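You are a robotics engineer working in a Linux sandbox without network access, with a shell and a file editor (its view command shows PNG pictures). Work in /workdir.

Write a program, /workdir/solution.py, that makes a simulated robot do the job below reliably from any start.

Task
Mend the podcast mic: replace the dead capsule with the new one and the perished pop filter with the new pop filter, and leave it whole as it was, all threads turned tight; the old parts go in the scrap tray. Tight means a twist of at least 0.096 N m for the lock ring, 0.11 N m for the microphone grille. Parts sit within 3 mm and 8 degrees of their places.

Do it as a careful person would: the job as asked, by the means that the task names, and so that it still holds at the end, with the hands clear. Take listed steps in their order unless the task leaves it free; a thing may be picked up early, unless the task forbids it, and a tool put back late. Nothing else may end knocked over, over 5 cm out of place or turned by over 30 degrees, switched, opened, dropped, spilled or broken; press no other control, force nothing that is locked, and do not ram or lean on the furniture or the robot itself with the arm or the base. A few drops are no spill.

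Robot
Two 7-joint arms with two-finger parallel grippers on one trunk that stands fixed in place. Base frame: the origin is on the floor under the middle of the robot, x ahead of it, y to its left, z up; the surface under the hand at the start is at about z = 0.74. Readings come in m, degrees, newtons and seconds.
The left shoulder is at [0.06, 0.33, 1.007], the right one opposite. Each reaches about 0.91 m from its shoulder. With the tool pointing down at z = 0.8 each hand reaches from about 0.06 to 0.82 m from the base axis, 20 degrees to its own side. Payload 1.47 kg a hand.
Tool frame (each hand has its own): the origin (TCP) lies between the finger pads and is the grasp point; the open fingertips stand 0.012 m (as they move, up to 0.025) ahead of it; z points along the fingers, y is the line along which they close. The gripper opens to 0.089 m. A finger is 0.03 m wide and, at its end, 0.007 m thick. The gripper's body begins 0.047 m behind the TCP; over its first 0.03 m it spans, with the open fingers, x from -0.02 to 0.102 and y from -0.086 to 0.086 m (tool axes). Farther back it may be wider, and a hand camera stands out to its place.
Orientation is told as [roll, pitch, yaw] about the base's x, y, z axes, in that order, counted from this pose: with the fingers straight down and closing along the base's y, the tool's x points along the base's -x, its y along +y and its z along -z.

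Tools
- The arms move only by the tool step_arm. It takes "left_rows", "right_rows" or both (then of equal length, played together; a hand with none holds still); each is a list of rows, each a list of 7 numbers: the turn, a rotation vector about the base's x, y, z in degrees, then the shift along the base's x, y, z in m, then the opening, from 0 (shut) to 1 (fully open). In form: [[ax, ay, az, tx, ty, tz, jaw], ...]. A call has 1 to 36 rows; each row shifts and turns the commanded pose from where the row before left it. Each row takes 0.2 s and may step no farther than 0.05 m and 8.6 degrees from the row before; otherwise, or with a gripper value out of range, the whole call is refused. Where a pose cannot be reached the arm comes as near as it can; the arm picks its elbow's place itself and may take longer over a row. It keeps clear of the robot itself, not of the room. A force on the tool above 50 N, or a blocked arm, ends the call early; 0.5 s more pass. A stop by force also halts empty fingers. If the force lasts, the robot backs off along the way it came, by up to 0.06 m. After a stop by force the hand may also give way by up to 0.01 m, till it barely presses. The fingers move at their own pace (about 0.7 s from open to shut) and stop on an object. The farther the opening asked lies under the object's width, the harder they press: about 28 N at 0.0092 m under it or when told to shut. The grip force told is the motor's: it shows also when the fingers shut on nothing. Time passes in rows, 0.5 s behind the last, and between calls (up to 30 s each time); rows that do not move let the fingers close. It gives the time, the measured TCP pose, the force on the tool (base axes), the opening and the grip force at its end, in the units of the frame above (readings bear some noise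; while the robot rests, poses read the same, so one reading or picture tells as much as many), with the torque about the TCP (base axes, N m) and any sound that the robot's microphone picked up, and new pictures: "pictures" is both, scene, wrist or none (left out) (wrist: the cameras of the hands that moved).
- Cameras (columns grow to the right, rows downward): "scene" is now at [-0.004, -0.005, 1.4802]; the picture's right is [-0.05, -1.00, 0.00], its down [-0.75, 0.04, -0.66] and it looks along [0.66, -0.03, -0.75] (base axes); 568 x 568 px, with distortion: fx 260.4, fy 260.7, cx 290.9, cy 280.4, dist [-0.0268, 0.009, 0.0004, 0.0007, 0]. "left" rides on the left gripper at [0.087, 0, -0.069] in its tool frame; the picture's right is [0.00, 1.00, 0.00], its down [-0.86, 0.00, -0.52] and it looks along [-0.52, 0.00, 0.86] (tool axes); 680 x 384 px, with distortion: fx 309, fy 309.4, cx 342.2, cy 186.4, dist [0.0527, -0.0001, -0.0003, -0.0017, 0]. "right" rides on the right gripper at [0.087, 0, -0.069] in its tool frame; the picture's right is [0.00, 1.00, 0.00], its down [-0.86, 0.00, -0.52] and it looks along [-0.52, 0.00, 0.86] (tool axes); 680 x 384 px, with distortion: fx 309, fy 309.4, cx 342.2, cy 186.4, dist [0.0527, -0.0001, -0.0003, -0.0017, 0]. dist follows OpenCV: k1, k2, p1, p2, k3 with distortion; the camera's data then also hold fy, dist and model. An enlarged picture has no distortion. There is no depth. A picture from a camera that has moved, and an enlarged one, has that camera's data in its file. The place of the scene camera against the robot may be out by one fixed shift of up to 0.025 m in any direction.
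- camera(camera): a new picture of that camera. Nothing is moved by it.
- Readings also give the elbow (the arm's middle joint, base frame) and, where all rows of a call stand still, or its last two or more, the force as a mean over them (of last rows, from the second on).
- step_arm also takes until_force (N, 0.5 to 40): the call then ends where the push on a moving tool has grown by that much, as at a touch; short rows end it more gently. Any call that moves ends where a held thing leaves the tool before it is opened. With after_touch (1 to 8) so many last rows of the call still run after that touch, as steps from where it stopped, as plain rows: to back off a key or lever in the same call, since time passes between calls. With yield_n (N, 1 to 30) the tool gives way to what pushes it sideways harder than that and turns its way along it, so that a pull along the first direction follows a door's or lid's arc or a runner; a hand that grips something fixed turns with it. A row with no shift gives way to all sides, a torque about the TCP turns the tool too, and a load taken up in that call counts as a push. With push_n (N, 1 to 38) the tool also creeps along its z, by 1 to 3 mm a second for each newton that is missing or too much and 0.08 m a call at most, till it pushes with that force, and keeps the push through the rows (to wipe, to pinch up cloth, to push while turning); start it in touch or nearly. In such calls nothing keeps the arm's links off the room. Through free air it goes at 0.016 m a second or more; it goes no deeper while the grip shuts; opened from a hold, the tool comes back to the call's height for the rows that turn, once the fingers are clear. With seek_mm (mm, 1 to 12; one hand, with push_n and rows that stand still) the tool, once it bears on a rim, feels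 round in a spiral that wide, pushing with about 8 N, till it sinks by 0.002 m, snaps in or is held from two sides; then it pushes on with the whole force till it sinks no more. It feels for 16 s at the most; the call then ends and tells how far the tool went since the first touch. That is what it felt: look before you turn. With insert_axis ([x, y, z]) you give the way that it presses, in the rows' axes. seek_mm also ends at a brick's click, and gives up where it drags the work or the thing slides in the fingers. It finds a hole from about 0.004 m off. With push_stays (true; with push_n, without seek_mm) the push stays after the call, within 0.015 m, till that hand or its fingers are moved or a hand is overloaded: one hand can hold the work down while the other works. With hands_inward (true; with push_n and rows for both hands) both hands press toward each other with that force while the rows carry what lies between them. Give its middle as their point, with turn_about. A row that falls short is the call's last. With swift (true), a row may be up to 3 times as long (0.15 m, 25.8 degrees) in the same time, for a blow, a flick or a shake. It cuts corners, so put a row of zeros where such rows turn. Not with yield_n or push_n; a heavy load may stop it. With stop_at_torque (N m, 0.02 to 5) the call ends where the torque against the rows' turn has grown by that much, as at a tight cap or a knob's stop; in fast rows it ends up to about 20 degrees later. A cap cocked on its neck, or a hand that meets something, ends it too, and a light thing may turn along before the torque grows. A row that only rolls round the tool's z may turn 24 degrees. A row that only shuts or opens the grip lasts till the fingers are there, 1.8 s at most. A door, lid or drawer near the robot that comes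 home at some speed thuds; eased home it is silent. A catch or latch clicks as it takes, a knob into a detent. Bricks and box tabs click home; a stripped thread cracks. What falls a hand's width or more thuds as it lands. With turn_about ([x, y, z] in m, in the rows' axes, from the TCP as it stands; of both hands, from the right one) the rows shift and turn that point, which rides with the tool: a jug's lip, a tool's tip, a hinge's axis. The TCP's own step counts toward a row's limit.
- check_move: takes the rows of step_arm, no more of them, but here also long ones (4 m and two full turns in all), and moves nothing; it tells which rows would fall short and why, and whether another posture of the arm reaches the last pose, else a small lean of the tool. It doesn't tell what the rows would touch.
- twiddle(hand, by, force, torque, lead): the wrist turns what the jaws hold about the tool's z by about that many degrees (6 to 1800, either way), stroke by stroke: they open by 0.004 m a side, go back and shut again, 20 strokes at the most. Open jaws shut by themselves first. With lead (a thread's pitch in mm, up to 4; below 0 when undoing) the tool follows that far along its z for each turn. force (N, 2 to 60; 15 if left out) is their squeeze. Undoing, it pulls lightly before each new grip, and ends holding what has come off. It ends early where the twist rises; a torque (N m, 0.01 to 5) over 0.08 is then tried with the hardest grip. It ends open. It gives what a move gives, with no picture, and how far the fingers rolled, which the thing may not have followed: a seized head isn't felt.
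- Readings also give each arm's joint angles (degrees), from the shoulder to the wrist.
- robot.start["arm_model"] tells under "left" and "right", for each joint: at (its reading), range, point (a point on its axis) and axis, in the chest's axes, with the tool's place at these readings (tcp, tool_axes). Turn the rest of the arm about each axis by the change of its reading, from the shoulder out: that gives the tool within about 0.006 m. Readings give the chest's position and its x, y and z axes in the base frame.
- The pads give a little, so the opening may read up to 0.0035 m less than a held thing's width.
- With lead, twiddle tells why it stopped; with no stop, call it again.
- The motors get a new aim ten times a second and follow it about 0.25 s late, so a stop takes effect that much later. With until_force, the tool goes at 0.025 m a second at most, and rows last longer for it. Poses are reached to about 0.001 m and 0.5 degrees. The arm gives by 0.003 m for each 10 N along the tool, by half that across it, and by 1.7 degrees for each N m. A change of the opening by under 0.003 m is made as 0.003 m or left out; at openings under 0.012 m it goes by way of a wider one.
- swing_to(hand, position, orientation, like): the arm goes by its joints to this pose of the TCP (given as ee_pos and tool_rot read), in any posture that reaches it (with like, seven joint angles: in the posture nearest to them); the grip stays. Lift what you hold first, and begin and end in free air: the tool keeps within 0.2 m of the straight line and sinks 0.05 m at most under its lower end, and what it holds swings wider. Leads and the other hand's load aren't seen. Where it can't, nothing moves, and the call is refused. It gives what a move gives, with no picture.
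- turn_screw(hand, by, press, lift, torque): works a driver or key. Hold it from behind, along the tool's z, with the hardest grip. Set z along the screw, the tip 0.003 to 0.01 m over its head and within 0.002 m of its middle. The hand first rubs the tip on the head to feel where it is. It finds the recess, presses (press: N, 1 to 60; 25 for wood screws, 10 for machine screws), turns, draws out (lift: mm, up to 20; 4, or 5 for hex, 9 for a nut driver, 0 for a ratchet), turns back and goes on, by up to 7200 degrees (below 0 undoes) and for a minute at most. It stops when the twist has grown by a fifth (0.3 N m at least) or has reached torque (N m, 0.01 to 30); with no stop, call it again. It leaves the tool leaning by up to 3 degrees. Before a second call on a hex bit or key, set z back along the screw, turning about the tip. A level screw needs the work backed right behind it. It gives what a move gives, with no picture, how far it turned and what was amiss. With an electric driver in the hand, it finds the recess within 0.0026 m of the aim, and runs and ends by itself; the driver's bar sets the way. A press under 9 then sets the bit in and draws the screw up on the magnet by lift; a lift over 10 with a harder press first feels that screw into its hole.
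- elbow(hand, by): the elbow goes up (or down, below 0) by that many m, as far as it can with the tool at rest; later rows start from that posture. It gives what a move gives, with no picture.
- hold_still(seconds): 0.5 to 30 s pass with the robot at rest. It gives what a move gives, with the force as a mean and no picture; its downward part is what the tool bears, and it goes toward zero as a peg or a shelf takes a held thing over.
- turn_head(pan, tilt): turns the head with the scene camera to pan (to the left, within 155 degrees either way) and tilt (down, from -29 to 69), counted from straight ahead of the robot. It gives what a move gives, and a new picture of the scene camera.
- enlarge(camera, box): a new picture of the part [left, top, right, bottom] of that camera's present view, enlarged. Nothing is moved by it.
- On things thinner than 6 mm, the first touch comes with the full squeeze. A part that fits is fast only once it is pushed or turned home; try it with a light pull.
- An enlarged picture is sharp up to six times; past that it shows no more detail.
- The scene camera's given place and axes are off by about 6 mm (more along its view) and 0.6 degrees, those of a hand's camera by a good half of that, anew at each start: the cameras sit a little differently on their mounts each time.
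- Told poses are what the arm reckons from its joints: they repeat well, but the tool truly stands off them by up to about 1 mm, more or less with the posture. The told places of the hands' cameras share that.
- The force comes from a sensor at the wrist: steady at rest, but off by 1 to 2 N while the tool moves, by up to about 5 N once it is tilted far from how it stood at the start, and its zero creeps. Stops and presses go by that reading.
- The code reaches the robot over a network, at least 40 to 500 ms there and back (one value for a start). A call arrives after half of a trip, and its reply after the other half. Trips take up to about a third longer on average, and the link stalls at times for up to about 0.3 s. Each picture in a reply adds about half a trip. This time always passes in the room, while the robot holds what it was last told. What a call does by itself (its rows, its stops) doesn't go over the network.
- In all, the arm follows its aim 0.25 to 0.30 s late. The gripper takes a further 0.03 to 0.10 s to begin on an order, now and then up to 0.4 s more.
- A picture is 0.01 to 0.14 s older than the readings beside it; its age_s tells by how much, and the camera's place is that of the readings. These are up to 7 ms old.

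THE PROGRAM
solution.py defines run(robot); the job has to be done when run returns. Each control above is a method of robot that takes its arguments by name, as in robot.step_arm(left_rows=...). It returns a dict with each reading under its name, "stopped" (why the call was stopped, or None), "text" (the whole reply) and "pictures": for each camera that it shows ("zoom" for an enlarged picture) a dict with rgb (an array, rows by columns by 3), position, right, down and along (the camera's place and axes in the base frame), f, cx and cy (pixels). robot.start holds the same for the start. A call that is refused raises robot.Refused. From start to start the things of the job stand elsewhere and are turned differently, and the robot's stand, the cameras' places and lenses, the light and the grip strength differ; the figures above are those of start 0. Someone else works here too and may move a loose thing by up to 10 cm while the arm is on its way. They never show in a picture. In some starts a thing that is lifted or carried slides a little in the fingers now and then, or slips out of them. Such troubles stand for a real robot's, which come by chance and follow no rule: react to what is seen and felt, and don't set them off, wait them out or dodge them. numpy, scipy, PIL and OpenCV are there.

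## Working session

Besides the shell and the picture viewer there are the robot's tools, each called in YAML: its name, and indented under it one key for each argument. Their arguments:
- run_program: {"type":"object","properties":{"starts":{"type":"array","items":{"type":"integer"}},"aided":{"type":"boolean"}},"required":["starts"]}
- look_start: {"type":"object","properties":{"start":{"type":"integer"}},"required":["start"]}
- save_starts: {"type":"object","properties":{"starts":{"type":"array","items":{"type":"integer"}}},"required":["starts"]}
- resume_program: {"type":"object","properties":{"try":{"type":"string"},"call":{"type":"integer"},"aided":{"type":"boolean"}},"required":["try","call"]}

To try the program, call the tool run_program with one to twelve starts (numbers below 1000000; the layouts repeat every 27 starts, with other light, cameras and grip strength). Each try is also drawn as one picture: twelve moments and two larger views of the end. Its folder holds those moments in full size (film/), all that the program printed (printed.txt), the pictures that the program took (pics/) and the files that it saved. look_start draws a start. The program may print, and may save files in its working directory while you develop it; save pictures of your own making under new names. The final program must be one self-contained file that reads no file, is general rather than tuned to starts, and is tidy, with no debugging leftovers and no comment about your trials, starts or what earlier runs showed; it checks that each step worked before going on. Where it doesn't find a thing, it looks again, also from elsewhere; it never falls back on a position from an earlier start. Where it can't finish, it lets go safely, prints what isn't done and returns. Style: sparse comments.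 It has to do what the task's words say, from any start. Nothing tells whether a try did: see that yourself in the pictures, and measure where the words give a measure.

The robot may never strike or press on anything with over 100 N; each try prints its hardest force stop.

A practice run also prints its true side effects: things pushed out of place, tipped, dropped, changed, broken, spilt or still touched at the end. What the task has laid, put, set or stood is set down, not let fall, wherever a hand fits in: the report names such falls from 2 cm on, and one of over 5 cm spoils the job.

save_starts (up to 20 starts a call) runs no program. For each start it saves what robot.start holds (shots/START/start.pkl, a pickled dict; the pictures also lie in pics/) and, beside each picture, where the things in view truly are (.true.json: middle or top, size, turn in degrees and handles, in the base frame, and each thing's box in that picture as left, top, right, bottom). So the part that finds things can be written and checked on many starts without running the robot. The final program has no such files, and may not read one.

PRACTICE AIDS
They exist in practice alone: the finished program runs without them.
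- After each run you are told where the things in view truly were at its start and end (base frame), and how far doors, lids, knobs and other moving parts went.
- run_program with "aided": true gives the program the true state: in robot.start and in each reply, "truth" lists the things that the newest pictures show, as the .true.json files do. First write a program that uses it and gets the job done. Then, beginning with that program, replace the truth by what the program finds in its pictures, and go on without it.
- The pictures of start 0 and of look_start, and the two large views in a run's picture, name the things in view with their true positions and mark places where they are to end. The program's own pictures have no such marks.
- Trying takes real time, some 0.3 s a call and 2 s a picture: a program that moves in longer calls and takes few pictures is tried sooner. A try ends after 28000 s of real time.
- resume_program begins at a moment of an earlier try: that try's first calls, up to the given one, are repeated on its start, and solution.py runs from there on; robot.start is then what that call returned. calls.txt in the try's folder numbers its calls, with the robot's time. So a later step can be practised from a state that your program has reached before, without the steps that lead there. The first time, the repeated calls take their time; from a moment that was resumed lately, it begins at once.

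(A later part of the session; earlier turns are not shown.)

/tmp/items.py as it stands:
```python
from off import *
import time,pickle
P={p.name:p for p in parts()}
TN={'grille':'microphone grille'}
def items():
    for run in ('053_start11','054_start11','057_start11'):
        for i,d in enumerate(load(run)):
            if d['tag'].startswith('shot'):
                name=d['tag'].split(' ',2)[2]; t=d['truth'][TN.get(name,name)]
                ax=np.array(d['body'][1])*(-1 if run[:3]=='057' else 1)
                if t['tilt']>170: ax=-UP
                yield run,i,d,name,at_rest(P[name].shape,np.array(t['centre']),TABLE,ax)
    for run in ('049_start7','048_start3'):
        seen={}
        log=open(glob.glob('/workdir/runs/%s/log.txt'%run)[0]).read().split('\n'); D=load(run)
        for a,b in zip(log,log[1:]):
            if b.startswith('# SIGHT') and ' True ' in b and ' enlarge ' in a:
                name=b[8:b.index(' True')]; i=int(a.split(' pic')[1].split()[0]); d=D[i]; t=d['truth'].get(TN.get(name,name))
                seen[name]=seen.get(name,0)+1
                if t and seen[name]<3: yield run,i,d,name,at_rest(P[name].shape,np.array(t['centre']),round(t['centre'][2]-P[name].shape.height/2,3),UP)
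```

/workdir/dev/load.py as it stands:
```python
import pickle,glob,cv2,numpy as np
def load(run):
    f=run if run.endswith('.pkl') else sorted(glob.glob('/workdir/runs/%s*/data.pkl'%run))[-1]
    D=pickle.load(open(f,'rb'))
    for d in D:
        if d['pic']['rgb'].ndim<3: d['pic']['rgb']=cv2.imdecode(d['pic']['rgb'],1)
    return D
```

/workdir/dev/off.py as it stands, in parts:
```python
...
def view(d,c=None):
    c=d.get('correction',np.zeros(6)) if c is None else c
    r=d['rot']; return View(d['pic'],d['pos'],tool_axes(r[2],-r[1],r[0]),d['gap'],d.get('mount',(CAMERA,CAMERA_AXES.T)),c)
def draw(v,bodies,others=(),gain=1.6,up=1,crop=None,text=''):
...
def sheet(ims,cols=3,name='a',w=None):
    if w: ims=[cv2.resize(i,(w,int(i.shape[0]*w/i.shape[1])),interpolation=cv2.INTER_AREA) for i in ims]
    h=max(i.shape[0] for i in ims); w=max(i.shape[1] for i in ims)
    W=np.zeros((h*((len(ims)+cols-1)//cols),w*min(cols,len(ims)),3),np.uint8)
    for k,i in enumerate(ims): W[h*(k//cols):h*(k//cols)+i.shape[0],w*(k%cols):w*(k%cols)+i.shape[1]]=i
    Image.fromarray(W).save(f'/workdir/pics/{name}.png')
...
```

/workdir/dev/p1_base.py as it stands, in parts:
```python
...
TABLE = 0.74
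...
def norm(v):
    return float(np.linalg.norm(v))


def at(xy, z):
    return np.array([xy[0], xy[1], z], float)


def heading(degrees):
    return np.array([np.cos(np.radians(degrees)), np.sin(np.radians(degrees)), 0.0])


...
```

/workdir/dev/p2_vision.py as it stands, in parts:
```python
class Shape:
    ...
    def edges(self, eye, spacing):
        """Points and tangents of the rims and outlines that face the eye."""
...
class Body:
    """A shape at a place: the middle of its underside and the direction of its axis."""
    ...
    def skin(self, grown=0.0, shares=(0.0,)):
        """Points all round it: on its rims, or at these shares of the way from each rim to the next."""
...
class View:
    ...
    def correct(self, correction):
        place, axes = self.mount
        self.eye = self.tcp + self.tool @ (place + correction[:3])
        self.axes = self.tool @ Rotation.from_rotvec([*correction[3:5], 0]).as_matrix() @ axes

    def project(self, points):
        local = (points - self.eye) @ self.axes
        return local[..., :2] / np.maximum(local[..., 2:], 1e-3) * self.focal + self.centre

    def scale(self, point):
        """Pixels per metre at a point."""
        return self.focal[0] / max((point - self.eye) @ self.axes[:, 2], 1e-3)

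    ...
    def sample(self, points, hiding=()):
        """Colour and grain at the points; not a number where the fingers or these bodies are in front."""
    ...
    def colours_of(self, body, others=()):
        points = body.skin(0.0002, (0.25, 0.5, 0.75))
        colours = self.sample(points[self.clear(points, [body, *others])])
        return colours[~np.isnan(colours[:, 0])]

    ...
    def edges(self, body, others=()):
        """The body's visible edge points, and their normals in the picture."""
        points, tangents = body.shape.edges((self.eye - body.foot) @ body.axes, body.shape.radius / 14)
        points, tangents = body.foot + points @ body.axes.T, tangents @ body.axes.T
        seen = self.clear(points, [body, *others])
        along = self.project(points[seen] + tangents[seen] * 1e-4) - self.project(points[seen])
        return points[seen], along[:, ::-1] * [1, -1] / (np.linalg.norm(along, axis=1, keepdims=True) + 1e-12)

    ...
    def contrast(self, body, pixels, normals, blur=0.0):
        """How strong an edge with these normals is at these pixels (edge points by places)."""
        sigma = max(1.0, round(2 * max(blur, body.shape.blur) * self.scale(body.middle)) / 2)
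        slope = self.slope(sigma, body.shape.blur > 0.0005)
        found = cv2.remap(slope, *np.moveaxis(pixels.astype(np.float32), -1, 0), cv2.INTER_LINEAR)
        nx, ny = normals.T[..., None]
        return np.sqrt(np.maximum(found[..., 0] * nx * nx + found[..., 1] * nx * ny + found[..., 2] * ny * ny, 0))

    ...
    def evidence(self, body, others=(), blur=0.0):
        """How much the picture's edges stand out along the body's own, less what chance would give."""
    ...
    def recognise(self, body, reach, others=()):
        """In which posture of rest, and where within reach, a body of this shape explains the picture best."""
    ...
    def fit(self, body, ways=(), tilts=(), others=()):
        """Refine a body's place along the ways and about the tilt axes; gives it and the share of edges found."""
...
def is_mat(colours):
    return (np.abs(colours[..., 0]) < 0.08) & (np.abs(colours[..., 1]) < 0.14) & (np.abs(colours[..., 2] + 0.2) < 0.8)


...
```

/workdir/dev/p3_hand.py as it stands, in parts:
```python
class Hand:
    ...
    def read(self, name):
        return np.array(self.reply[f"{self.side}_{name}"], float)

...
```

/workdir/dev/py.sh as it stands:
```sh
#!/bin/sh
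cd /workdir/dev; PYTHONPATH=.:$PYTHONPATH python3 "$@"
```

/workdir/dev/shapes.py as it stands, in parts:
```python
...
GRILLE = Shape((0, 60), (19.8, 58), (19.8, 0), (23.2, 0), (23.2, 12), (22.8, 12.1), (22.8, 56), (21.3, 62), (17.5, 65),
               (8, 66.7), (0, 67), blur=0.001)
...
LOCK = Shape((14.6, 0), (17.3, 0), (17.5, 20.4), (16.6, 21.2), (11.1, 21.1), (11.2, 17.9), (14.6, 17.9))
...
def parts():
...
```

```bash
cd /workdir/dev; ls ../runs | tail -2; grep '^#' ../runs/058_start11/log.txt | grep -v "^# MIC" | sed 's/ t0\.0//g' | cut -c1-210 | head -120
```

```text
057_start11
058_start11
# ==== STEP put_on new capsule t 1230.5 call 3
# SIGHT new capsule True lying 174 [0.4311, -0.2072, 0.7532] err[0.1, -0.2, 0.2] tilt99 q0.51 d[-9.5, 4.3, 0.0] | REC lying e5.9 | col[0.19, -0.44, -0.49, 0.05] n157 True
# SIGHT new capsule True lying 173 [0.4298, -0.2072, 0.7532] err[-1.2, -0.2, 0.2] tilt99 q0.87 d[-1.3, -0.4, 0.0] t99.0 | REC lying e7.8 | col[0.17, -0.35, -0.69, 0.03] n120 True
# SIGHT new capsule True lying 173 [0.4295, -0.2074, 0.7532] err[-1.5, -0.4, 0.2] tilt99 q0.84 d[-0.2, -0.1, 0.0] t99.0
# INSPECT new capsule False held [-33.1, -0.4, 31.0] err[0.5, 1.4, 1.0] tilt74 
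# SIGHT new capsule True upright 0 [0.7162, -0.145, 0.7588] err[-0.8, -0.0, -0.1] tilt0 q0.88 d[-1.0, -4.4, 0.0] | REC upright e9.5 | col[0.21, -0.37, -0.62, 0.04] n116 True
# SIGHT new capsule True upright 0 [0.7164, -0.1457, 0.7588] err[-0.6, -0.7, -0.1] tilt0 q0.86 d[0.2, -0.7, 0.0] | REC upright e9.2 | col[0.22, -0.42, -0.57, 0.03] n116 True
# SIGHT new capsule True upright 0 [0.7157, -0.1453, 0.7588] err[-1.3, -0.3, -0.1] tilt0 q0.87 d[-0.7, 0.4, 0.0]
# INSPECT new capsule True held [1.0, 0.1, 43.8] err[-1.9, -0.2, 0.4] tilt0 q0.78 d[0.1, 0.0, 7.6] t0.5
# ONMIC new capsule 0.0015 err[-1.4, -0.2, -0.1] tilt0 q0.82 d[-0.1, 0.2, -1.5] | col[0.19, -0.32, -0.37, 0.03] n102 True
# ==== STEP put_on damping ring t 1350.5 call 51
# SIGHT damping ring True upright 0 [0.4438, -0.1233, 0.7445] err[-0.2, -0.3, 0.5] tilt0 q0.99 d[-6.2, -0.3, 0.0] | REC upright e10.0 | col[-0.41, -0.3, -1.08, 0.07] n58 True
# SIGHT damping ring True upright 0 [0.4437, -0.1235, 0.7445] err[-0.3, -0.5, 0.5] tilt0 q0.98 d[-0.1, -0.2, 0.0] | REC upright e10.2 | col[-0.43, -0.32, -1.25, 0.04] n55 True
# SIGHT damping ring True upright 0 [0.4435, -0.1236, 0.7445] err[-0.5, -0.6, 0.5] tilt0 q0.98 d[-0.2, -0.0, 0.0]
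# INSPECT damping ring True held [0.4, 0.0, 26.8] err[-0.5, -0.2, -0.6] tilt0 q0.83 d[0.0, 0.0, 4.1] t0.3
# ONMIC damping ring 0.0017 err[-1.3, -0.2, 0.1] tilt0 q0.93 d[0.2, -0.5, -1.3] | col[-0.45, -0.42, -0.92, 0.06] n30 True
# ==== STEP put_on lock ring t 1395.8 call 71
# SIGHT lock ring False upright 0 [0.363, 0.237, 0.7506] err[-171.0, 94.0, 0.6] tilt180 q0.11 d[3.5, -6.0, 0.0] | REC lying e0.4
# SIGHT lock ring True flipped 180 [0.5343, 0.1441, 0.7506] err[0.3, 1.1, 0.6] tilt180 q0.47 d[-7.5, -8.0, 0.0] | REC flipped e8.9 | col[0.08, 0.04, 0.08, 0.07] n150 True
# SIGHT lock ring True flipped 180 [0.5338, 0.1428, 0.7506] err[-0.2, -0.2, 0.6] tilt180 q0.76 d[-0.4, -1.2, 0.0] t180.0 | REC flipped e8.7 | col[0.07, 0.07, 0.5, 0.12] n198 True
# SIGHT lock ring True flipped 180 [0.5335, 0.1433, 0.7506] err[-0.5, 0.3, 0.6] tilt180 q0.72 d[-0.3, 0.5, 0.0] t180.0
# INSPECT lock ring False held [0.3, -0.0, 13.1] err[0.8, -0.5, -0.5] tilt119 
# SIGHT lock ring True lying 152 [0.5014, 0.2118, 0.7575] err[1.4, -1.2, 0.5] tilt90 q0.83 d[0.7, -0.6, 0.0] t90.0 | REC lying e3.7 | col[0.05, -0.01, -0.64, 0.05] n90 True
# SIGHT lock ring True lying 150 [0.5006, 0.2147, 0.7575] err[0.6, 1.7, 0.5] tilt90 q0.79 d[-0.9, 2.6, 0.0] t90.0 | REC lying e5.3 | col[0.06, -0.02, -0.52, 0.02] n119 True
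# SIGHT lock ring True lying 151 [0.4982, 0.2162, 0.7575] err[-1.8, 3.2, 0.5] tilt90 q0.57 d[-2.4, 1.5, 0.0] t90.0
# INSPECT lock ring False held [-18.0, 2.9, 22.1] err[1.6, -4.0, 2.5] tilt66 
# SIGHT lock ring True upright 0 [0.5348, 0.1429, 0.7506] err[0.8, -1.1, 0.6] tilt0 q0.83 d[0.5, -1.0, 0.0] | REC upright e5.7 | col[0.08, 0.01, -0.58, 0.09] n114 True
# SIGHT lock ring True upright 0 [0.5339, 0.1435, 0.7506] err[-0.1, -0.5, 0.6] tilt0 q0.86 d[-0.9, 0.5, 0.0] | REC upright e5.6 | col[0.05, -0.03, -0.66, 0.03] n118 True
# SIGHT lock ring True upright 0 [0.5342, 0.1434, 0.7506] err[0.2, -0.6, 0.6] tilt0 q0.91 d[0.3, -0.1, 0.0]
# INSPECT lock ring True held [0.2, -0.0, 26.8] err[-0.5, -0.7, -0.2] tilt0 q0.80 d[-0.0, -0.0, 5.4] t0.1
# SCREW lock ring 1079.4785
# ONMIC lock ring -0.0002 err[-0.4, -0.4, -0.4] tilt0 q0.89 d[-0.0, 0.1, -3.2] | col[0.11, -0.01, -0.46, 0.04] n71 True
# ==== STEP put_on resonator cap t 1638.3 call 173
# SIGHT resonator cap True upright 0 [0.518, -0.1044, 0.7453] err[-0.0, -0.4, 0.3] tilt0 q0.95 d[-1.0, 0.6, 0.0] | REC upright e6.3 | col[0.09, 0.03, -0.0, 0.06] n82 True
# SIGHT resonator cap True upright 0 [0.5171, -0.1049, 0.7453] err[-0.9, -0.9, 0.3] tilt0 q0.99 d[-0.8, -0.5, 0.0] | REC upright e7.0 | col[0.1, 0.04, -0.03, 0.05] n73 True
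# SIGHT resonator cap True upright 0 [0.5171, -0.1048, 0.7453] err[-0.9, -0.8, 0.3] tilt0 q0.99 d[-0.1, 0.0, 0.0]
# INSPECT resonator cap True held [0.1, 0.0, 26.3] err[-0.9, -0.5, -0.4] tilt0 q0.83 d[0.0, 0.0, 4.8] t0.1
# ONMIC resonator cap 0.0019 err[-1.4, -0.3, -0.4] tilt0 q0.94 d[0.1, -0.3, -1.1] | col[0.11, 0.02, -0.11, 0.05] n72 True
# ==== STEP put_on new pop filter t 1681.0 call 194
# SIGHT new pop filter True flipped 180 [0.4534, 0.1737, 0.749] err[0.4, -0.3, 0.0] tilt180 q0.99 d[0.9, -0.5, 0.0] | REC flipped e10.8 | col[-0.38, 0.52, -0.39, 0.04] n143 True
# SIGHT new pop filter True flipped 180 [0.452, 0.1726, 0.749] err[-1.0, -1.4, 0.0] tilt180 q0.92 d[-1.3, -1.0, 0.0] t180.0 | REC flipped e10.2 | col[-0.37, 0.5, -0.44, 0.04] n155 True
# SIGHT new pop filter True flipped 180 [0.4517, 0.1725, 0.749] err[-1.3, -1.5, 0.0] tilt180 q0.80 d[-0.3, -0.1, 0.0] t180.0
# INSPECT new pop filter False held [-1.7, 0.0, 14.6] err[2.1, -0.8, -0.6] tilt120 
# SIGHT new pop filter True lying 145 [0.5435, 0.1465, 0.758] err[1.5, -0.5, 0.0] tilt90 q0.86 d[0.4, -0.3, 0.0] t90.0 | REC lying e8.7 | col[-0.34, 0.4, -1.11, 0.06] n97 True
# SIGHT new pop filter True lying 145 [0.5433, 0.1482, 0.758] err[1.3, 1.2, 0.0] tilt90 q0.76 d[-0.2, 1.7, 0.0] t90.0 | REC lying e6.4 | col[-0.38, 0.46, -0.61, 0.01] n72 True
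# SIGHT new pop filter True lying 137 [0.542, 0.1497, 0.758] err[0.0, 2.7, 0.0] tilt90 q0.64 d[-2.1, 0.4, 0.0] t90.0
# INSPECT new pop filter False held [-20.5, 1.2, 23.1] err[1.6, -2.1, 1.3] tilt64 
# SIGHT new pop filter True upright 0 [0.5345, 0.1429, 0.749] err[0.5, -1.1, 0.0] tilt0 q0.83 d[0.7, -0.5, 0.0] | REC upright e6.7 | col[-0.4, 0.47, -0.57, 0.01] n71 True
# SIGHT new pop filter True upright 0 [0.5332, 0.1434, 0.749] err[-0.8, -0.6, 0.0] tilt0 q0.98 d[-1.3, 0.5, 0.0] | REC upright e8.0 | col[-0.41, 0.5, -0.34, 0.0] n72 True
# SIGHT new pop filter True upright 0 [0.5333, 0.1429, 0.749] err[-0.7, -1.1, 0.0] tilt0 q0.98 d[0.1, -0.5, 0.0]
# INSPECT new pop filter True held [-0.2, -0.0, 31.4] err[-1.0, -0.1, -0.1] tilt0 q0.74 d[-0.1, -0.0, 2.8] t0.7 | col[-0.37, 0.49, -0.9, 0.01] n66 True
# ONMIC new pop filter 0.0009 err[-1.3, 0.8, 0.0] tilt0 q0.95 d[0.3, -1.0, -2.1] | col[-0.4, 0.49, -0.67, 0.01] n72 True
# ==== STEP put_on grille t 1864.0 call 275
# SIGHT grille False upright 0 [0.456, -0.033, 0.7735] err[-3.0, -3.0, 10.5] tilt90 q0.55 d[-7.3, 3.0, 0.0] | REC lying e8.4 | col[0.0, 0.02, 0.06, 0.03] n178 False
# SIGHT grille False upright 0 [0.357, 0.135, 0.7735] err[-102.0, 165.0, 10.5] tilt90 q0.44 d[1.4, -12.2, 0.0] | REC lying e6.2 | col[0.07, 0.03, -0.21, 0.04] n89 False
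# SIGHT grille False upright 0 [0.81, 0.06, 0.7735] err[351.0, 90.0, 10.5] tilt90 q0.20 d[14.8, 1.6, 0.0] | REC lying e2.0
# SIGHT grille False upright 0 [0.807, -0.075, 0.7735] err[348.0, -45.0, 10.5] tilt90 q0.05 d[17.2, -12.4, 0.0] | REC lying e1.1
# SIGHT grille False upright 0 [0.459, -0.036, 0.7735] err[0.0, -6.0, 10.5] tilt90 q0.52 d[11.7, -1.6, 0.0] | REC lying e8.8 | col[0.08, -0.0, -0.39, 0.09] n102 False
# SIGHT grille False upright 0 [0.819, 0.06, 0.7735] err[360.0, 90.0, 10.5] tilt90 q0.00 d[0.0, 0.0, 0.0] | REC upright e-inf
# SIGHT grille False upright 0 [0.822, -0.174, 0.7735] err[363.0, -144.0, 10.5] tilt90 q0.23 d[16.2, 7.9, 0.0] | REC lying e0.9
# SIGHT grille False upright 0 [0.897, 0.18, 0.7735] err[438.0, 210.0, 10.5] tilt90 q0.00 d[0.0, 0.0, 0.0] | REC upright e-inf
# SIGHT grille False upright 0 [0.456, -0.03, 0.7735] err[-3.0, 0.0, 10.5] tilt90 q0.49 d[-6.0, 5.7, 0.0] | REC lying e7.6 | col[0.01, 0.03, -0.27, 0.03] n202 False
# SIGHT grille False upright 0 [0.36, 0.09, 0.7735] err[-99.0, 120.0, 10.5] tilt90 q0.40 d[-1.5, 6.2, 0.0] | REC lying e3.9 | col[-0.01, 0.01, 0.14, 0.0] n82 False
# SIGHT grille False upright 0 [0.339, 0.153, 0.7735] err[-120.0, 183.0, 10.5] tilt90 q0.19 d[-6.2, 5.3, 0.0] | REC lying e6.9 | col[0.08, 0.03, 0.09, 0.02] n122 False
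# SIGHT grille False upright 0 [0.351, 0.207, 0.7735] err[-108.0, 237.0, 10.5] tilt90 q0.31 d[7.4, -14.6, 0.0] | REC lying e6.9 | col[0.07, 0.02, -0.29, 0.01] n152 False
# SIGHT grille False upright 0 [0.474, -0.012, 0.7735] err[15.0, 18.0, 10.5] tilt90 q0.44 d[2.3, -16.5, 0.0] | REC lying e3.8 | col[0.02, -0.01, -0.64, 0.04] n16 False
# SIGHT grille False upright 0 [0.81, -0.003, 0.7735] err[351.0, 27.0, 10.5] tilt90 q0.00 d[0.0, 0.0, 0.0] | REC lying e-0.3
# SIGHT grille False upright 0 [0.807, -0.144, 0.7735] err[348.0, -114.0, 10.5] tilt90 q0.07 d[-1.4, 0.1, 0.0] | REC lying e2.3
# SIGHT grille False upright 0 [0.813, -0.087, 0.7735] err[354.0, -57.0, 10.5] tilt90 q0.16 d[17.2, 12.6, 0.0] | REC upright e0.3
# SIGHT grille False upright 0 [0.825, -0.129, 0.7735] err[366.0, -99.0, 10.5] tilt90 q0.32 d[17.2, -3.1, 0.0] | REC flipped e1.9
# SIGHT grille False upright 0 [0.897, -0.12, 0.7735] err[438.0, -90.0, 10.5] tilt90 q0.32 d[-3.5, -11.3, 0.0] | REC lying e4.0 | col[0.08, 0.08, -1.0, 0.01] n203 False
# SIGHT grille False upright 0 [0.816, -0.033, 0.7735] err[357.0, -3.0, 10.5] tilt90 q0.20 d[15.7, 12.5, 0.0] | REC flipped e2.0
# SIGHT grille False upright 0 [0.81, 0.135, 0.7735] err[351.0, 165.0, 10.5] tilt90 q0.12 d[15.6, -2.4, 0.0] | REC lying e0.9
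# SIGHT grille False upright 0 [0.456, -0.033, 0.7735] err[-3.0, -3.0, 10.5] tilt90 q0.56 d[-7.0, 2.8, 0.0] | REC lying e8.3 | col[0.01, 0.02, -0.09, 0.03] n180 False
# SIGHT grille False upright 0 [0.357, 0.135, 0.7735] err[-102.0, 165.0, 10.5] tilt90 q0.43 d[1.6, -12.9, 0.0] | REC lying e6.3 | col[0.06, 0.03, -0.23, 0.04] n90 False
# SIGHT grille False upright 0 [0.372, 0.006, 0.7735] err[-87.0, 36.0, 10.5] tilt90 q0.53 d[-13.1, -15.7, 0.0] | REC upright e4.8 | col[0.09, 0.03, -0.22, 0.01] n55 False
# SIGHT grille False upright 0 [0.819, 0.057, 0.7735] err[360.0, 87.0, 10.5] tilt90 q0.27 d[13.0, 4.9, 0.0] | REC lying e1.5
# SIGHT grille False upright 0 [0.456, -0.033, 0.7735] err[-3.0, -3.0, 10.5] tilt90 q0.53 d[9.4, -4.0, 0.0] | REC lying e8.5 | col[0.08, 0.01, -0.39, 0.1] n106 False
# SIGHT grille False upright 0 [0.816, -0.159, 0.7735] err[357.0, -129.0, 10.5] tilt90 q0.17 d[12.8, 16.0, 0.0] | REC flipped e3.4 | col[0.08, 0.01, -0.38, 0.03] n134 False
# SIGHT grille False upright 0 [0.807, 0.072, 0.7735] err[348.0, 102.0, 10.5] tilt90 q0.00 d[0.0, 0.0, 0.0] | REC lying e0.3
# SIGHT grille False upright 0 [0.897, -0.171, 0.7735] err[438.0, -141.0, 10.5] tilt90 q0.14 d[1.0, 1.6, 0.0] | REC lying e2.1
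# SIGHT grille False upright 0 [0.456, -0.03, 0.7735] err[-3.0, 0.0, 10.5] tilt90 q0.45 d[-6.2, 6.3, 0.0] | REC lying e7.7 | col[0.01, 0.03, -0.23, 0.03] n202 False
# SIGHT grille False upright 0 [0.36, 0.087, 0.7735] err[-99.0, 117.0, 10.5] tilt90 q0.41 d[-0.7, 10.7, 0.0] | REC lying e3.3 | col[-0.01, 0.01, 0.17, 0.0] n89 False
# SIGHT grille False upright 0 [0.339, 0.153, 0.7735] err[-120.0, 183.0, 10.5] tilt90 q0.16 d[-5.3, 6.8, 0.0] | REC lying e6.8 | col[0.08, 0.03, 0.14, 0.02] n125 False
# SIGHT grille False upright 0 [0.351, 0.207, 0.7735] err[-108.0, 237.0, 10.5] tilt90 q0.31 d[8.0, -15.3, 0.0] | REC lying e5.8 | col[0.07, 0.02, -0.44, 0.01] n158 False
# SIGHT grille False upright 0 [0.471, -0.009, 0.7735] err[12.0, 21.0, 10.5] tilt90 q0.51 d[-4.8, -14.0, 0.0] | REC lying e3.6 | col[0.02, -0.01, -0.66, 0.08] n17 False
# SIGHT grille False upright 0 [0.81, 0.0, 0.7735] err[351.0, 30.0, 10.5] tilt90 q0.00 d[0.0, 0.0, 0.0] | REC lying e-0.4
# SIGHT grille False upright 0 [0.81, -0.141, 0.7735] err[351.0, -111.0, 10.5] tilt90 q0.12 d[16.2, 9.3, 0.0] | REC lying e1.9
# SIGHT grille False upright 0 [0.897, -0.126, 0.7735] err[438.0, -96.0, 10.5] tilt90 q0.00 d[0.0, 0.0, 0.0] | REC upright e-inf
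# SIGHT grille False upright 0 [0.822, -0.141, 0.7735] err[363.0, -111.0, 10.5] tilt90 q0.26 d[17.3, 11.4, 0.0] | REC flipped e3.2 | col[0.08, 0.01, -0.42, 0.03] n137 False
# SIGHT grille False upright 0 [0.897, -0.123, 0.7735] err[438.0, -93.0, 10.5] tilt90 q0.25 d[-12.4, -7.6, 0.0] | REC lying e4.3 | col[0.1, 0.01, 0.31, 0.01] n205 False
# SIGHT grille False upright 0 [0.816, -0.006, 0.7735] err[357.0, 24.0, 10.5] tilt90 q0.20 d[15.5, -14.1, 0.0] | REC lying e3.9 | col[0.1, 0.02, 0.28, 0.05] n155 False
# SIGHT grille False upright 0 [0.456, -0.033, 0.7735] err[-3.0, -3.0, 10.5] tilt90 q0.55 d[-5.9, 5.4, 0.0] | REC lying e8.3 | col[0.01, 0.02, -0.06, 0.03] n180 False
# SIGHT grille False upright 0 [0.357, 0.135, 0.7735] err[-102.0, 165.0, 10.5] tilt90 q0.41 d[1.0, -13.3, 0.0] | REC lying e6.1 | col[0.07, 0.03, -0.15, 0.04] n90 False
# SIGHT grille False upright 0 [0.372, 0.003, 0.7735] err[-87.0, 33.0, 10.5] tilt90 q0.53 d[-13.6, -11.7, 0.0] | REC upright e4.5 | col[0.09, 0.05, -0.13, 0.01] n61 False
# SIGHT grille False upright 0 [0.819, 0.054, 0.7735] err[360.0, 84.0, 10.5] tilt90 q0.28 d[12.9, -14.3, 0.0] | REC lying e2.1
# SIGHT grille False upright 0 [0.456, -0.036, 0.7735] err[-3.0, -6.0, 10.5] tilt90 q0.54 d[9.0, -0.7, 0.0] | REC lying e8.8 | col[0.08, 0.0, -0.32, 0.09] n104 False
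# SIGHT grille False upright 0 [0.819, -0.144, 0.7735] err[360.0, -114.0, 10.5] tilt90 q0.32 d[17.5, 8.2, 0.0] | REC flipped e3.4 | col[0.08, 0.01, -0.41, 0.02] n138 False
# SIGHT grille False upright 0 [0.897, -0.108, 0.7735] err[438.0, -78.0, 10.5] tilt90 q0.28 d[4.4, 14.0, 0.0] | REC lying e4.2 | col[0.07, 0.08, -0.91, 0.01] n233 False
# SIGHT grille False upright 0 [0.798, 0.102, 0.7735] err[339.0, 132.0, 10.5] tilt90 q0.13 d[12.2, -2.6, 0.0] | REC lying e0.6
# SIGHT grille False upright 0 [0.456, -0.03, 0.7735] err[-3.0, 0.0, 10.5] tilt90 q0.51 d[-6.7, 5.8, 0.0] | REC lying e7.7 | col[0.01, 0.03, -0.31, 0.03] n202 False
# SIGHT grille False upright 0 [0.36, 0.09, 0.7735] err[-99.0, 120.0, 10.5] tilt90 q0.44 d[-1.4, 7.1, 0.0] | REC lying e3.9 | col[-0.01, 0.01, 0.2, 0.0] n83 False
# SIGHT grille False upright 0 [0.339, 0.153, 0.7735] err[-120.0, 183.0, 10.5] tilt90 q0.18 d[-6.0, 4.1, 0.0] | REC lying e6.7 | col[0.08, 0.03, 0.13, 0.02] n123 False
# SIGHT grille False upright 0 [0.351, 0.207, 0.7735] err[-108.0, 237.0, 10.5] tilt90 q0.30 d[7.4, -15.5, 0.0] | REC lying e5.7 | col[0.07, 0.02, -0.33, 0.01] n156 False
# SIGHT grille False upright 0 [0.468, -0.006, 0.7735] err[9.0, 24.0, 10.5] tilt90 q0.44 d[-2.6, -16.3, 0.0] | REC lying e3.5 | col[0.02, -0.02, -0.65, 0.08] n15 False
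# SIGHT grille False upright 0 [0.81, 0.0, 0.7735] err[351.0, 30.0, 10.5] tilt90 q0.00 d[0.0, 0.0, 0.0] | REC lying e-0.2
# SIGHT grille False upright 0 [0.807, -0.138, 0.7735] err[348.0, -108.0, 10.5] tilt90 q0.09 d[-1.6, 3.0, 0.0] | REC lying e0.1
# SIGHT grille False upright 0 [0.897, -0.12, 0.7735] err[438.0, -90.0, 10.5] tilt90 q0.00 d[0.0, 0.0, 0.0] | REC upright e-inf
# SIGHT grille False upright 0 [0.822, -0.153, 0.7735] err[363.0, -123.0, 10.5] tilt90 q0.28 d[16.3, 2.1, 0.0] | REC flipped e2.9
# SIGHT grille False upright 0 [0.822, 0.03, 0.7735] err[363.0, 60.0, 10.5] tilt90 q0.21 d[15.5, 3.9, 0.0] | REC lying e2.4
# SIGHT grille False upright 0 [0.897, -0.168, 0.7735] err[438.0, -138.0, 10.5] tilt90 q0.29 d[-10.2, 10.1, 0.0] | REC lying e3.4 | col[0.08, 0.08, -0.94, 0.01] n178 False
# SIGHT grille False upright 0 [0.897, -0.12, 0.7735] err[438.0, -90.0, 10.5] tilt90 q0.26 d[-11.3, -10.6, 0.0] | REC lying e4.2 | col[0.1, 0.01, 0.39, 0.01] n212 False
# SIGHT grille False upright 0 [0.459, -0.033, 0.7735] err[0.0, -3.0, 10.5] tilt90 q0.55 d[-9.8, 2.9, 0.0] | REC lying e8.5 | col[0.0, 0.02, -0.1, 0.03] n180 False
# SIGHT grille False upright 0 [0.36, 0.132, 0.7735] err[-99.0, 162.0, 10.5] tilt90 q0.45 d[-1.2, -9.7, 0.0] | REC lying e6.3 | col[0.06, 0.03, -0.23, 0.05] n87 False
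# SIGHT grille False upright 0 [0.813, -0.138, 0.7735] err[354.0, -108.0, 10.5] tilt90 q0.22 d[18.1, 5.8, 0.0] | REC upright e2.2
# SIGHT grille False upright 0 [0.813, 0.057, 0.7735] err[354.0, 87.0, 10.5] tilt90 q0.21 d[14.4, 5.7, 0.0] | REC lying e1.7
# SIGHT grille False upright 0 [0.456, -0.036, 0.7735] err[-3.0, -6.0, 10.5] tilt90 q0.54 d[14.7, 0.5, 0.0] | REC lying e8.4 | col[0.08, 0.01, -0.39, 0.1] n105 False
# SIGHT grille False upright 0 [0.816, -0.144, 0.7735] err[357.0, -114.0, 10.5] tilt90 q0.29 d[18.8, -11.7, 0.0] | REC flipped e3.4 | col[0.08, 0.01, -0.29, 0.02] n144 False
# SIGHT grille False upright 0 [0.801, 0.114, 0.7735] err[342.0, 144.0, 10.5] tilt90 q0.19 d[10.7, 0.4, 0.0] | REC lying e0.9
# SIGHT grille False upright 0 [0.81, -0.228, 0.7735] err[351.0, -198.0, 10.5] tilt90 q0.24 d[15.7, -2.7, 0.0] | REC lying e1.1
```

```bash
cd /workdir/dev; grep -h "ONMIC grille" ../runs/04[789]*/log.txt | sed 's/.* q/q/' | cut -c1-90; cat > /tmp/t4.py <<'EOF'
from off import *
import pickle
from multiprocessing import Pool
P={p.name:p for p in parts()}
run='058_start11'
log=open('/workdir/runs/%s/log.txt'%run).read().split('\n'); D=load(run); IT=[]
for a,b in zip(log,log[1:]):
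    if b.startswith('# SIGHT grille') and ' enlarge ' in a:
        i=int(a.split(' pic')[1].split()[0]); xy=json.loads(b[b.index('['):b.index(']')+1]); e=float(b.split(' e')[-1].split()[0]) if 'inf' not in b else 0
        if e>3: IT.append((i,xy))
def job(a):
    i,xy=a; v=view(D[i]); out=[]
    for shape in (GRILLE,LOCK):
        b=v.recognise(Body(shape,at(xy,TABLE)),0.015); e=v.evidence(b); q=v.fit(b)[1]
        radius=0.005+np.linalg.norm((b.skin()-b.middle)[:,:2],axis=1).max()
        ring=np.array([at(b.middle,b.bottom)+radius*heading(a) for a in range(0,360,15)])
        ar=v.sample(ring,[b])-D[i]['mat']; ar=ar[~np.isnan(ar[:,0])]
        out.append((b,'%s e%.1f q%.2f mat%.2f'%(b.posture,e,q,np.mean(is_mat(ar)|(ar[:,0]>.2)) if len(ar) else -1)))
    print(i,xy,[o[1] for o in out],flush=True)
    return draw(v,[out[0][0]],gain=1.2,text='%d %s'%(i,out[0][1]))
if __name__=='__main__':
    sheet(Pool(2).map(job,IT[:12]),3,w=500)
EOF
./py.sh /tmp/t4.py
```

```text
q0.69 d[0.0, 0.0, -3.4] t0.0 | col[0.11, 0.01, -0.85, 0.25] n224 True
q0.82 d[0.0, 0.0, -1.8] t0.0 | col[0.1, 0.01, -0.44, 0.18] n224 True
q0.80 d[0.0, 0.0, -2.1] t0.0 | col[0.09, 0.01, -0.44, 0.19] n222 True
q0.72 d[0.0, 0.0, -0.9] t0.0 | col[0.09, 0.01, -0.28, 0.17] n224 True
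q0.74 d[0.0, 0.0, -1.0] t0.0 | col[0.09, 0.02, -0.32, 0.17] n224 True
q0.77 d[0.0, 0.0, -2.7] t0.0 | col[0.11, 0.01, -0.45, 0.25] n222 True
q0.82 d[-0.2, -0.1, -1.3] t0.0 | col[0.09, 0.01, -0.24, 0.18] n218 True
q0.80 d[-0.2, 0.3, -2.4] t0.0 | col[0.1, 0.02, -0.43, 0.22] n219 True
q0.76 d[-0.1, -0.1, -1.5] t0.0 | col[0.11, 0.01, -0.51, 0.18] n223 True
q0.76 d[-0.1, 0.1, -2.1] t0.0 | col[0.09, 0.03, -0.35, 0.18] n217 True
q0.83 d[-0.0, 0.3, -2.2] t0.0 | col[0.09, 0.01, -0.63, 0.23] n219 True
q0.78 d[0.0, -0.1, -2.6] t0.0 | col[0.1, 0.01, -0.52, 0.29] n224 True
64 [0.456, -0.033, 0.7735] ['lying e8.4 q0.66 mat1.00', 'lying e-0.5 q0.80 mat0.78']
69 [0.459, -0.036, 0.7735] ['lying e8.8 q0.70 mat1.00', 'lying e0.1 q0.78 mat0.47']
65 [0.357, 0.135, 0.7735] ['lying e6.2 q0.59 mat0.88', 'lying e5.3 q0.35 mat0.94']
74 [0.456, -0.03, 0.7735] ['lying e7.6 q0.63 mat1.00', 'lying e-0.7 q0.79 mat0.68']
75 [0.36, 0.09, 0.7735] ['lying e3.9 q0.53 mat0.69', 'lying e6.5 q0.43 mat1.00']
77 [0.351, 0.207, 0.7735] ['lying e6.9 q0.50 mat0.60', 'lying e6.1 q0.46 mat1.00']
79 [0.474, -0.012, 0.7735] ['lying e3.8 q0.86 mat1.00', 'lying e0.3 q0.74 mat0.88']
76 [0.339, 0.153, 0.7735] ['lying e6.9 q0.58 mat0.78', 'lying e-0.1 q0.14 mat0.00']
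85 [0.897, -0.12, 0.7735] ['lying e4.0 q0.36 mat0.00', 'lying e2.1 q0.28 mat0.26']
90 [0.357, 0.135, 0.7735] ['lying e6.3 q0.59 mat0.88', 'lying e4.6 q0.29 mat0.94']
91 [0.372, 0.006, 0.7735] ['upright e4.8 q0.52 mat1.00', 'lying e6.9 q0.46 mat1.00']
89 [0.456, -0.033, 0.7735] ['lying e8.3 q0.65 mat1.00', 'lying e-0.7 q0.78 mat0.81']
```

View /workdir/pics/a.png

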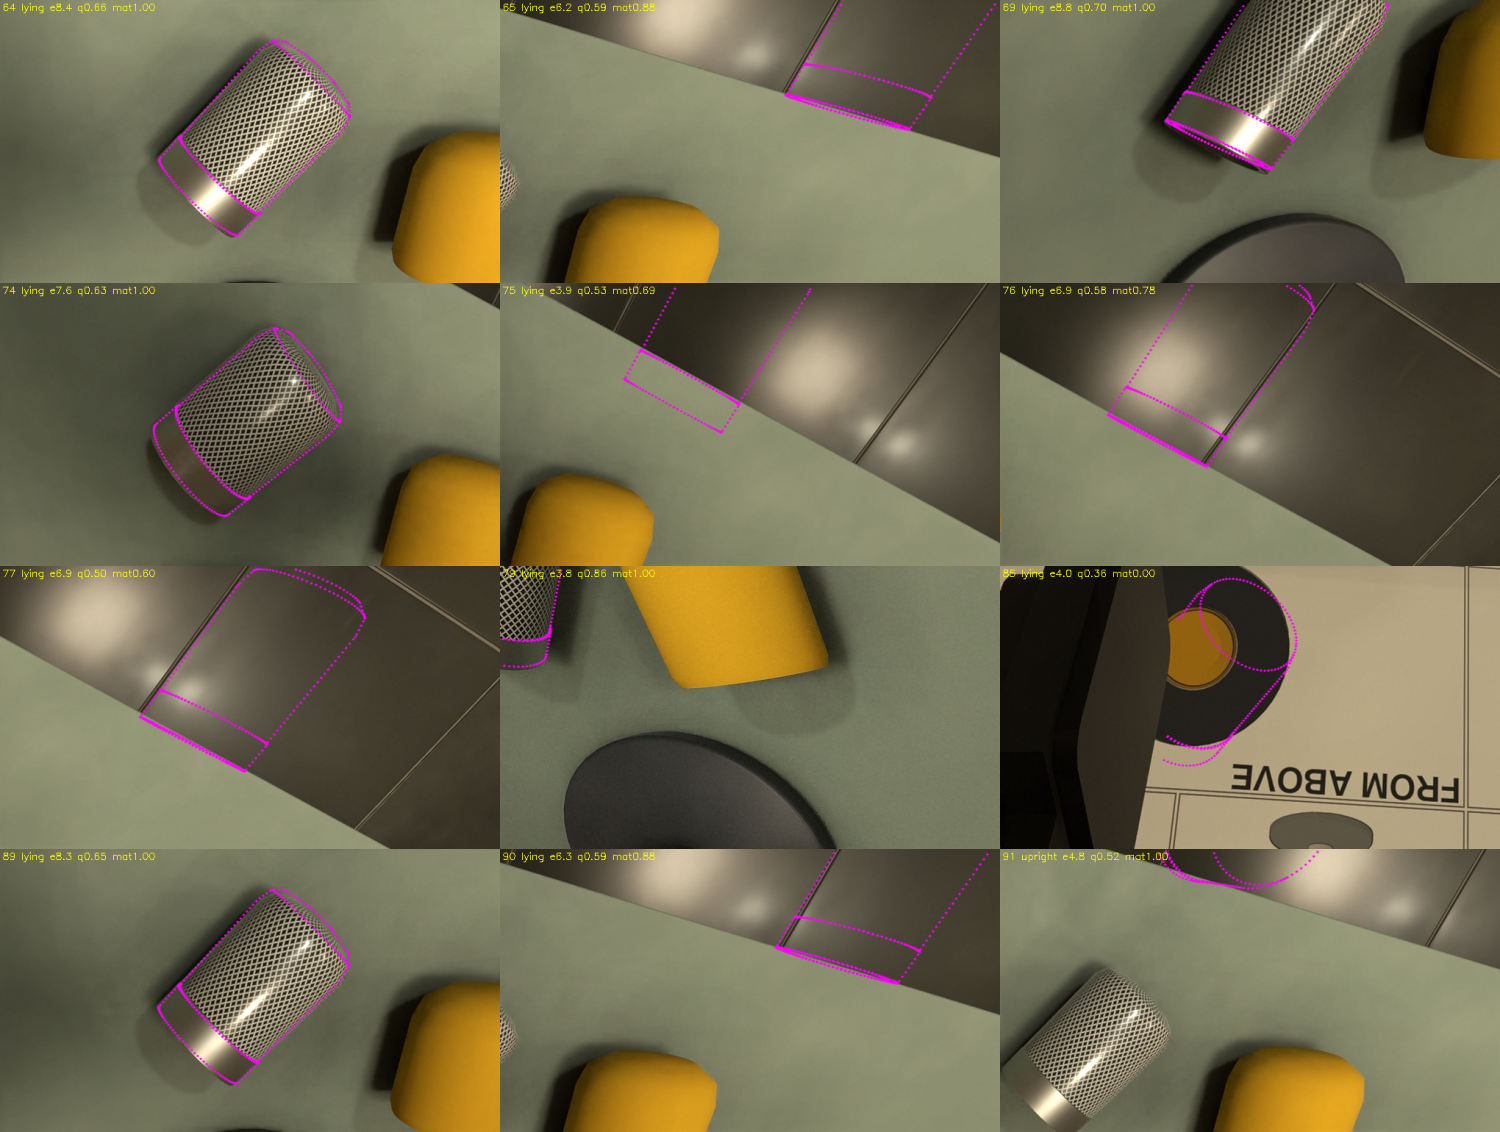

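```bash
cd /workdir/dev; cat > /tmp/t5.py <<'EOF'
exec(open('/tmp/items.py').read())
from multiprocessing import Pool
def sectors(v,body,others=()):
    points, normals = v.edges(body, others)
    if len(points)<12: return np.zeros(6)
    blur = body.shape.blur
    step = max(1.0, blur * v.scale(body.middle))
    offsets = step * (np.array([[-5], [0], [5]]) + [-1, 0, 1]).reshape(-1, 1)
    px=v.project(points)
    strength = v.contrast(body, px[:, None] + normals[:, None] * offsets, normals, blur)
    before, on, after = strength.reshape(-1, 3, 3).max(2).T
    beside = np.sqrt(before * after); s=(on - beside) / (on + beside + 0.03)
    d=px-v.project(body.middle); k=((np.arctan2(d[:,1],d[:,0])+np.pi)/np.pi*3).astype(int)%6
    return np.sort(np.bincount(k,s,6)/(np.bincount(k,minlength=6)+2))
IT=[(run,i,d,name,b.middle,True) for run,i,d,name,b in items()]
run='058_start11'
log=open('/workdir/runs/%s/log.txt'%run).read().split('\n'); D=load(run); n=0; done=[]
for a,b in zip(log,log[1:]):
    if b.startswith('# SIGHT') and ' enlarge ' in a and 'REC' in b:
        name=b[8:b.index(' True') if ' True ' in b[:40] else b.index(' False')]
        i=int(a.split(' pic')[1].split()[0]); xy=np.array(json.loads(b[b.index('['):b.index(']')+1]))
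        err=json.loads(b[b.index('err[')+3:b.index('] tilt')+1]) if 'err[' in b else [99,99]
        if any(norm(xy-x)<.008 and norm(D[i]['pos']-p)<.005 for x,p in done): continue
        done.append((xy,D[i]['pos']))
        if norm(err[:2])<30: IT.append((run,i,D[i],name,xy,True))
        else:
            for nm in ('grille','lock ring','resonator cap'): IT.append((run,i,D[i],nm,xy,False))
def job(a):
    run,i,d,name,xy,true=a; v=view(d)
    if run[:3] in('048','049') and i<14: v.correct(np.zeros(6))
    b=v.recognise(Body(P[name].shape,at(xy,TABLE if run[:3] not in('048','049') else xy[2]-P[name].shape.height/2)),0.015)
    return true,run[:3],i,name,b.posture,v.evidence(b),sectors(v,b),v.fit(b)[1]
if __name__=='__main__':
    R=Pool(2).map(job,IT); pickle.dump(R,open('/tmp/R.pkl','wb'))
    print(len(R))
    for r in sorted([r for r in R if r[0]],key=lambda r:r[6][:3].mean())[:22]: print(*r[:5],'e%.1f'%r[5],r[6],'q%.2f'%r[7])
    for r in sorted([r for r in R if not r[0]],key=lambda r:-r[6][:3].mean())[:22]: print(*r[:5],'e%.1f'%r[5],r[6],'q%.2f'%r[7])
EOF
time ./py.sh /tmp/t5.py
```

```text
216
True 058 79 grille lying e3.8 [0.   0.   0.   0.   0.42 0.74] q0.86
True 057 80 foam windshield lying e3.3 [-0.37 -0.07  0.56  0.6   0.75  0.8 ] q0.55
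True 058 128 grille lying e3.1 [0.   0.   0.28 0.3  0.43 0.73] q0.45
True 058 27 lock ring lying e3.6 [0.08 0.13 0.2  0.31 0.43 0.73] q0.77
True 048 88 lock ring upright e4.2 [0.16 0.19 0.2  0.4  0.47 0.53] q0.84
True 057 81 foam windshield lying e5.0 [0.01 0.23 0.32 0.37 0.62 0.71] q0.65
True 058 32 lock ring upright e5.6 [0.13 0.21 0.29 0.57 0.59 0.63] q0.83
True 049 47 lock ring upright e4.8 [0.19 0.19 0.27 0.49 0.5  0.52] q0.83
True 048 48 lock ring upright e4.7 [0.12 0.27 0.28 0.46 0.49 0.49] q0.92
True 049 10 new capsule upright e7.5 [0.19 0.22 0.26 0.61 0.63 0.72] q0.81
True 049 81 lock ring upright e4.9 [0.18 0.25 0.25 0.47 0.49 0.54] q0.84
True 057 60 new capsule lying e4.6 [0.09 0.26 0.33 0.35 0.48 0.64] q0.77
True 057 70 grille lying e6.5 [0.15 0.18 0.37 0.49 0.64 0.76] q0.74
True 058 34 lock ring upright e5.6 [0.21 0.24 0.29 0.52 0.56 0.62] q0.86
True 049 61 dead capsule upright e5.0 [0.18 0.28 0.31 0.38 0.44 0.48] q0.90
True 058 3 new capsule lying e6.1 [0.1  0.36 0.36 0.49 0.5  0.57] q0.75
True 057 58 new capsule lying e6.1 [0.23 0.28 0.35 0.41 0.5  0.53] q0.82
True 057 21 lock ring lying e4.5 [0.11 0.29 0.46 0.5  0.55 0.58] q0.74
True 057 69 grille lying e5.6 [0.12 0.25 0.49 0.5  0.55 0.59] q0.77
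True 048 10 new capsule upright e7.6 [0.25 0.26 0.41 0.52 0.62 0.66] q0.83
True 058 69 grille lying e8.8 [0.11 0.25 0.57 0.6  0.62 0.65] q0.70
True 048 60 dead capsule upright e5.8 [0.25 0.3  0.39 0.42 0.44 0.54] q0.92
False 058 85 grille lying e4.0 [-0.04  0.41  0.45  0.49  0.51  0.67] q0.36
False 058 22 grille lying e5.2 [0.03 0.15 0.5  0.51 0.55 0.67] q0.44
False 058 76 grille lying e6.9 [0.1  0.12 0.38 0.47 0.51 0.63] q0.58
False 058 77 grille lying e6.9 [0.01 0.04 0.49 0.51 0.56 0.62] q0.50
False 058 120 grille lying e4.2 [0.03 0.21 0.22 0.25 0.66 0.67] q0.31
False 058 206 grille lying e3.0 [0.05 0.13 0.18 0.29 0.39 0.61] q0.21
False 058 111 grille lying e3.9 [0.01 0.05 0.26 0.27 0.42 0.42] q0.39
False 058 65 lock ring lying e5.3 [-0.02  0.    0.34  0.39  0.6   0.66] q0.35
False 058 135 grille lying e3.4 [-0.03  0.12  0.22  0.41  0.48  0.68] q0.33
False 058 75 resonator cap lying e6.7 [-0.01  0.02  0.29  0.41  0.82  0.84] q0.50
False 058 87 grille lying e0.9 [0.08 0.09 0.12 0.41 0.44 0.54] q0.25
False 058 86 grille flipped e2.0 [0.04 0.09 0.1  0.11 0.24 0.46] q0.31
False 058 92 resonator cap upright e0.6 [0.01 0.1  0.11 0.15 0.18 0.4 ] q0.21
False 058 66 resonator cap upright e0.4 [0.06 0.06 0.1  0.1  0.13 0.45] q0.20
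False 058 140 grille upright e2.2 [0.03 0.05 0.12 0.41 0.41 0.46] q0.23
False 058 121 grille lying e0.6 [-0.    0.01  0.18  0.21  0.25  0.32] q0.28
False 058 85 resonator cap lying e1.9 [0.   0.02 0.17 0.22 0.47 0.51] q0.22
False 058 22 lock ring lying e0.4 [0.03 0.03 0.1  0.14 0.22 0.24] q0.20
False 058 174 grille lying e2.2 [-0.01  0.03  0.14  0.27  0.37  0.65] q0.22
False 058 158 grille lying e1.9 [-0.03  0.06  0.13  0.17  0.39  0.53] q0.29
False 058 174 lock ring lying e1.8 [-0.02  0.03  0.14  0.16  0.3   0.43] q0.24
False 058 119 resonator cap upright e0.3 [0.02 0.05 0.08 0.09 0.13 0.42] q0.20
real	6m7.374s
user	11m27.671s
sys	0m21.347s
```

```bash
cd /workdir/dev; cat > /tmp/t6.py <<'EOF'
exec(open('/tmp/t5.py').read().split("def job(a)")[0])
R=pickle.load(open('/tmp/R.pkl','rb'))
def job(a):
    run,i,d,name,xy,true=a; v=view(d)
    b=v.recognise(Body(P[name].shape,at(xy,TABLE)),0.015); c=v.colours_of(b)
    return true,run[:3],i,name,b.posture,'q%.2f'%v.fit(b)[1],np.percentile(c[:,3],[50,75,90]) if len(c) else None
if __name__=='__main__':
    sel=[a for a,r in zip(IT,R) if r[5]>3 and (r[3]=='grille' or r[3] in('lock ring',) and r[0] and r[2]%3==0)]
    for r in Pool(2).map(job,sel): print(*r)
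    for n in P: print(n,'min true q',min([r[7] for r in R if r[0] and r[3]==n]),'max false q',max([r[7] for r in R if not r[0] and r[3]==n and r[5]>3],default=0))
EOF
time ./py.sh /tmp/t6.py
```

```text
True 057 18 lock ring lying q0.79 [0.05 0.08 0.1 ]
True 057 21 lock ring lying q0.74 [0.06 0.08 0.09]
True 057 30 lock ring flipped q0.83 [0.11 0.18 0.22]
True 057 68 grille lying q0.57 [0.03 0.08 0.26]
True 057 69 grille lying q0.77 [0.05 0.14 0.32]
True 057 70 grille lying q0.74 [0.03 0.1  0.29]
True 057 71 grille lying q0.62 [0.09 0.16 0.23]
True 049 29 grille upright q0.82 [0.22 0.3  0.36]
True 049 81 lock ring upright q0.87 [0.02 0.04 0.07]
True 049 96 grille upright q0.82 [0.19 0.26 0.34]
True 048 30 grille upright q0.80 [0.19 0.27 0.37]
True 048 48 lock ring upright q0.93 [0.04 0.07 0.09]
True 048 109 grille upright q0.77 [0.19 0.28 0.38]
False 058 22 grille lying q0.44 [0.01 0.01 0.08]
True 058 24 lock ring flipped q0.77 [0.12 0.15 0.16]
True 058 27 lock ring lying q0.77 [0.05 0.08 0.12]
True 058 64 grille lying q0.66 [0.03 0.12 0.28]
False 058 65 grille lying q0.59 [0.04 0.06 0.07]
True 058 69 grille lying q0.70 [0.09 0.14 0.26]
True 058 74 grille lying q0.63 [0.03 0.09 0.26]
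False 058 75 grille lying q0.53 [0.   0.01 0.01]
False 058 76 grille lying q0.58 [0.02 0.04 0.08]
False 058 77 grille lying q0.50 [0.01 0.04 0.06]
True 058 79 grille lying q0.86 [0.04 0.14 0.36]
False 058 85 grille lying q0.36 [0.01 0.05 0.1 ]
False 058 91 grille upright q0.52 [0.01 0.06 0.09]
False 058 95 grille flipped q0.24 [0.03 0.08 0.11]
False 058 109 grille flipped q0.25 [0.03 0.09 0.12]
False 058 111 grille lying q0.39 [0.05 0.08 0.09]
False 058 119 grille flipped q0.25 [0.02 0.08 0.11]
False 058 120 grille lying q0.31 [0.01 0.06 0.1 ]
True 058 128 grille lying q0.45 [0.01 0.01 0.02]
False 058 135 grille lying q0.33 [0.01 0.05 0.12]
False 058 168 grille flipped q0.29 [0.02 0.09 0.12]
foam windshield min true q 0.5135151782554422 max false q 0
grille min true q 0.4466592355515429 max false q 0.5879889407399589
perished pop filter min true q 0.9659923575019345 max false q 0
resonator cap min true q 0.8683355356737367 max false q 0.5027153825464765
lock ring min true q 0.7445508794340436 max false q 0.46083673326731933
damping ring min true q 0.9813944087725166 max false q 0
dead capsule min true q 0.8961842408877566 max false q 0
new capsule min true q 0.7500920761385287 max false q 0
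new pop filter min true q 0.5906616633952997 max false q 0
real	1m14.611s
user	2m8.031s
sys	0m6.265s
```

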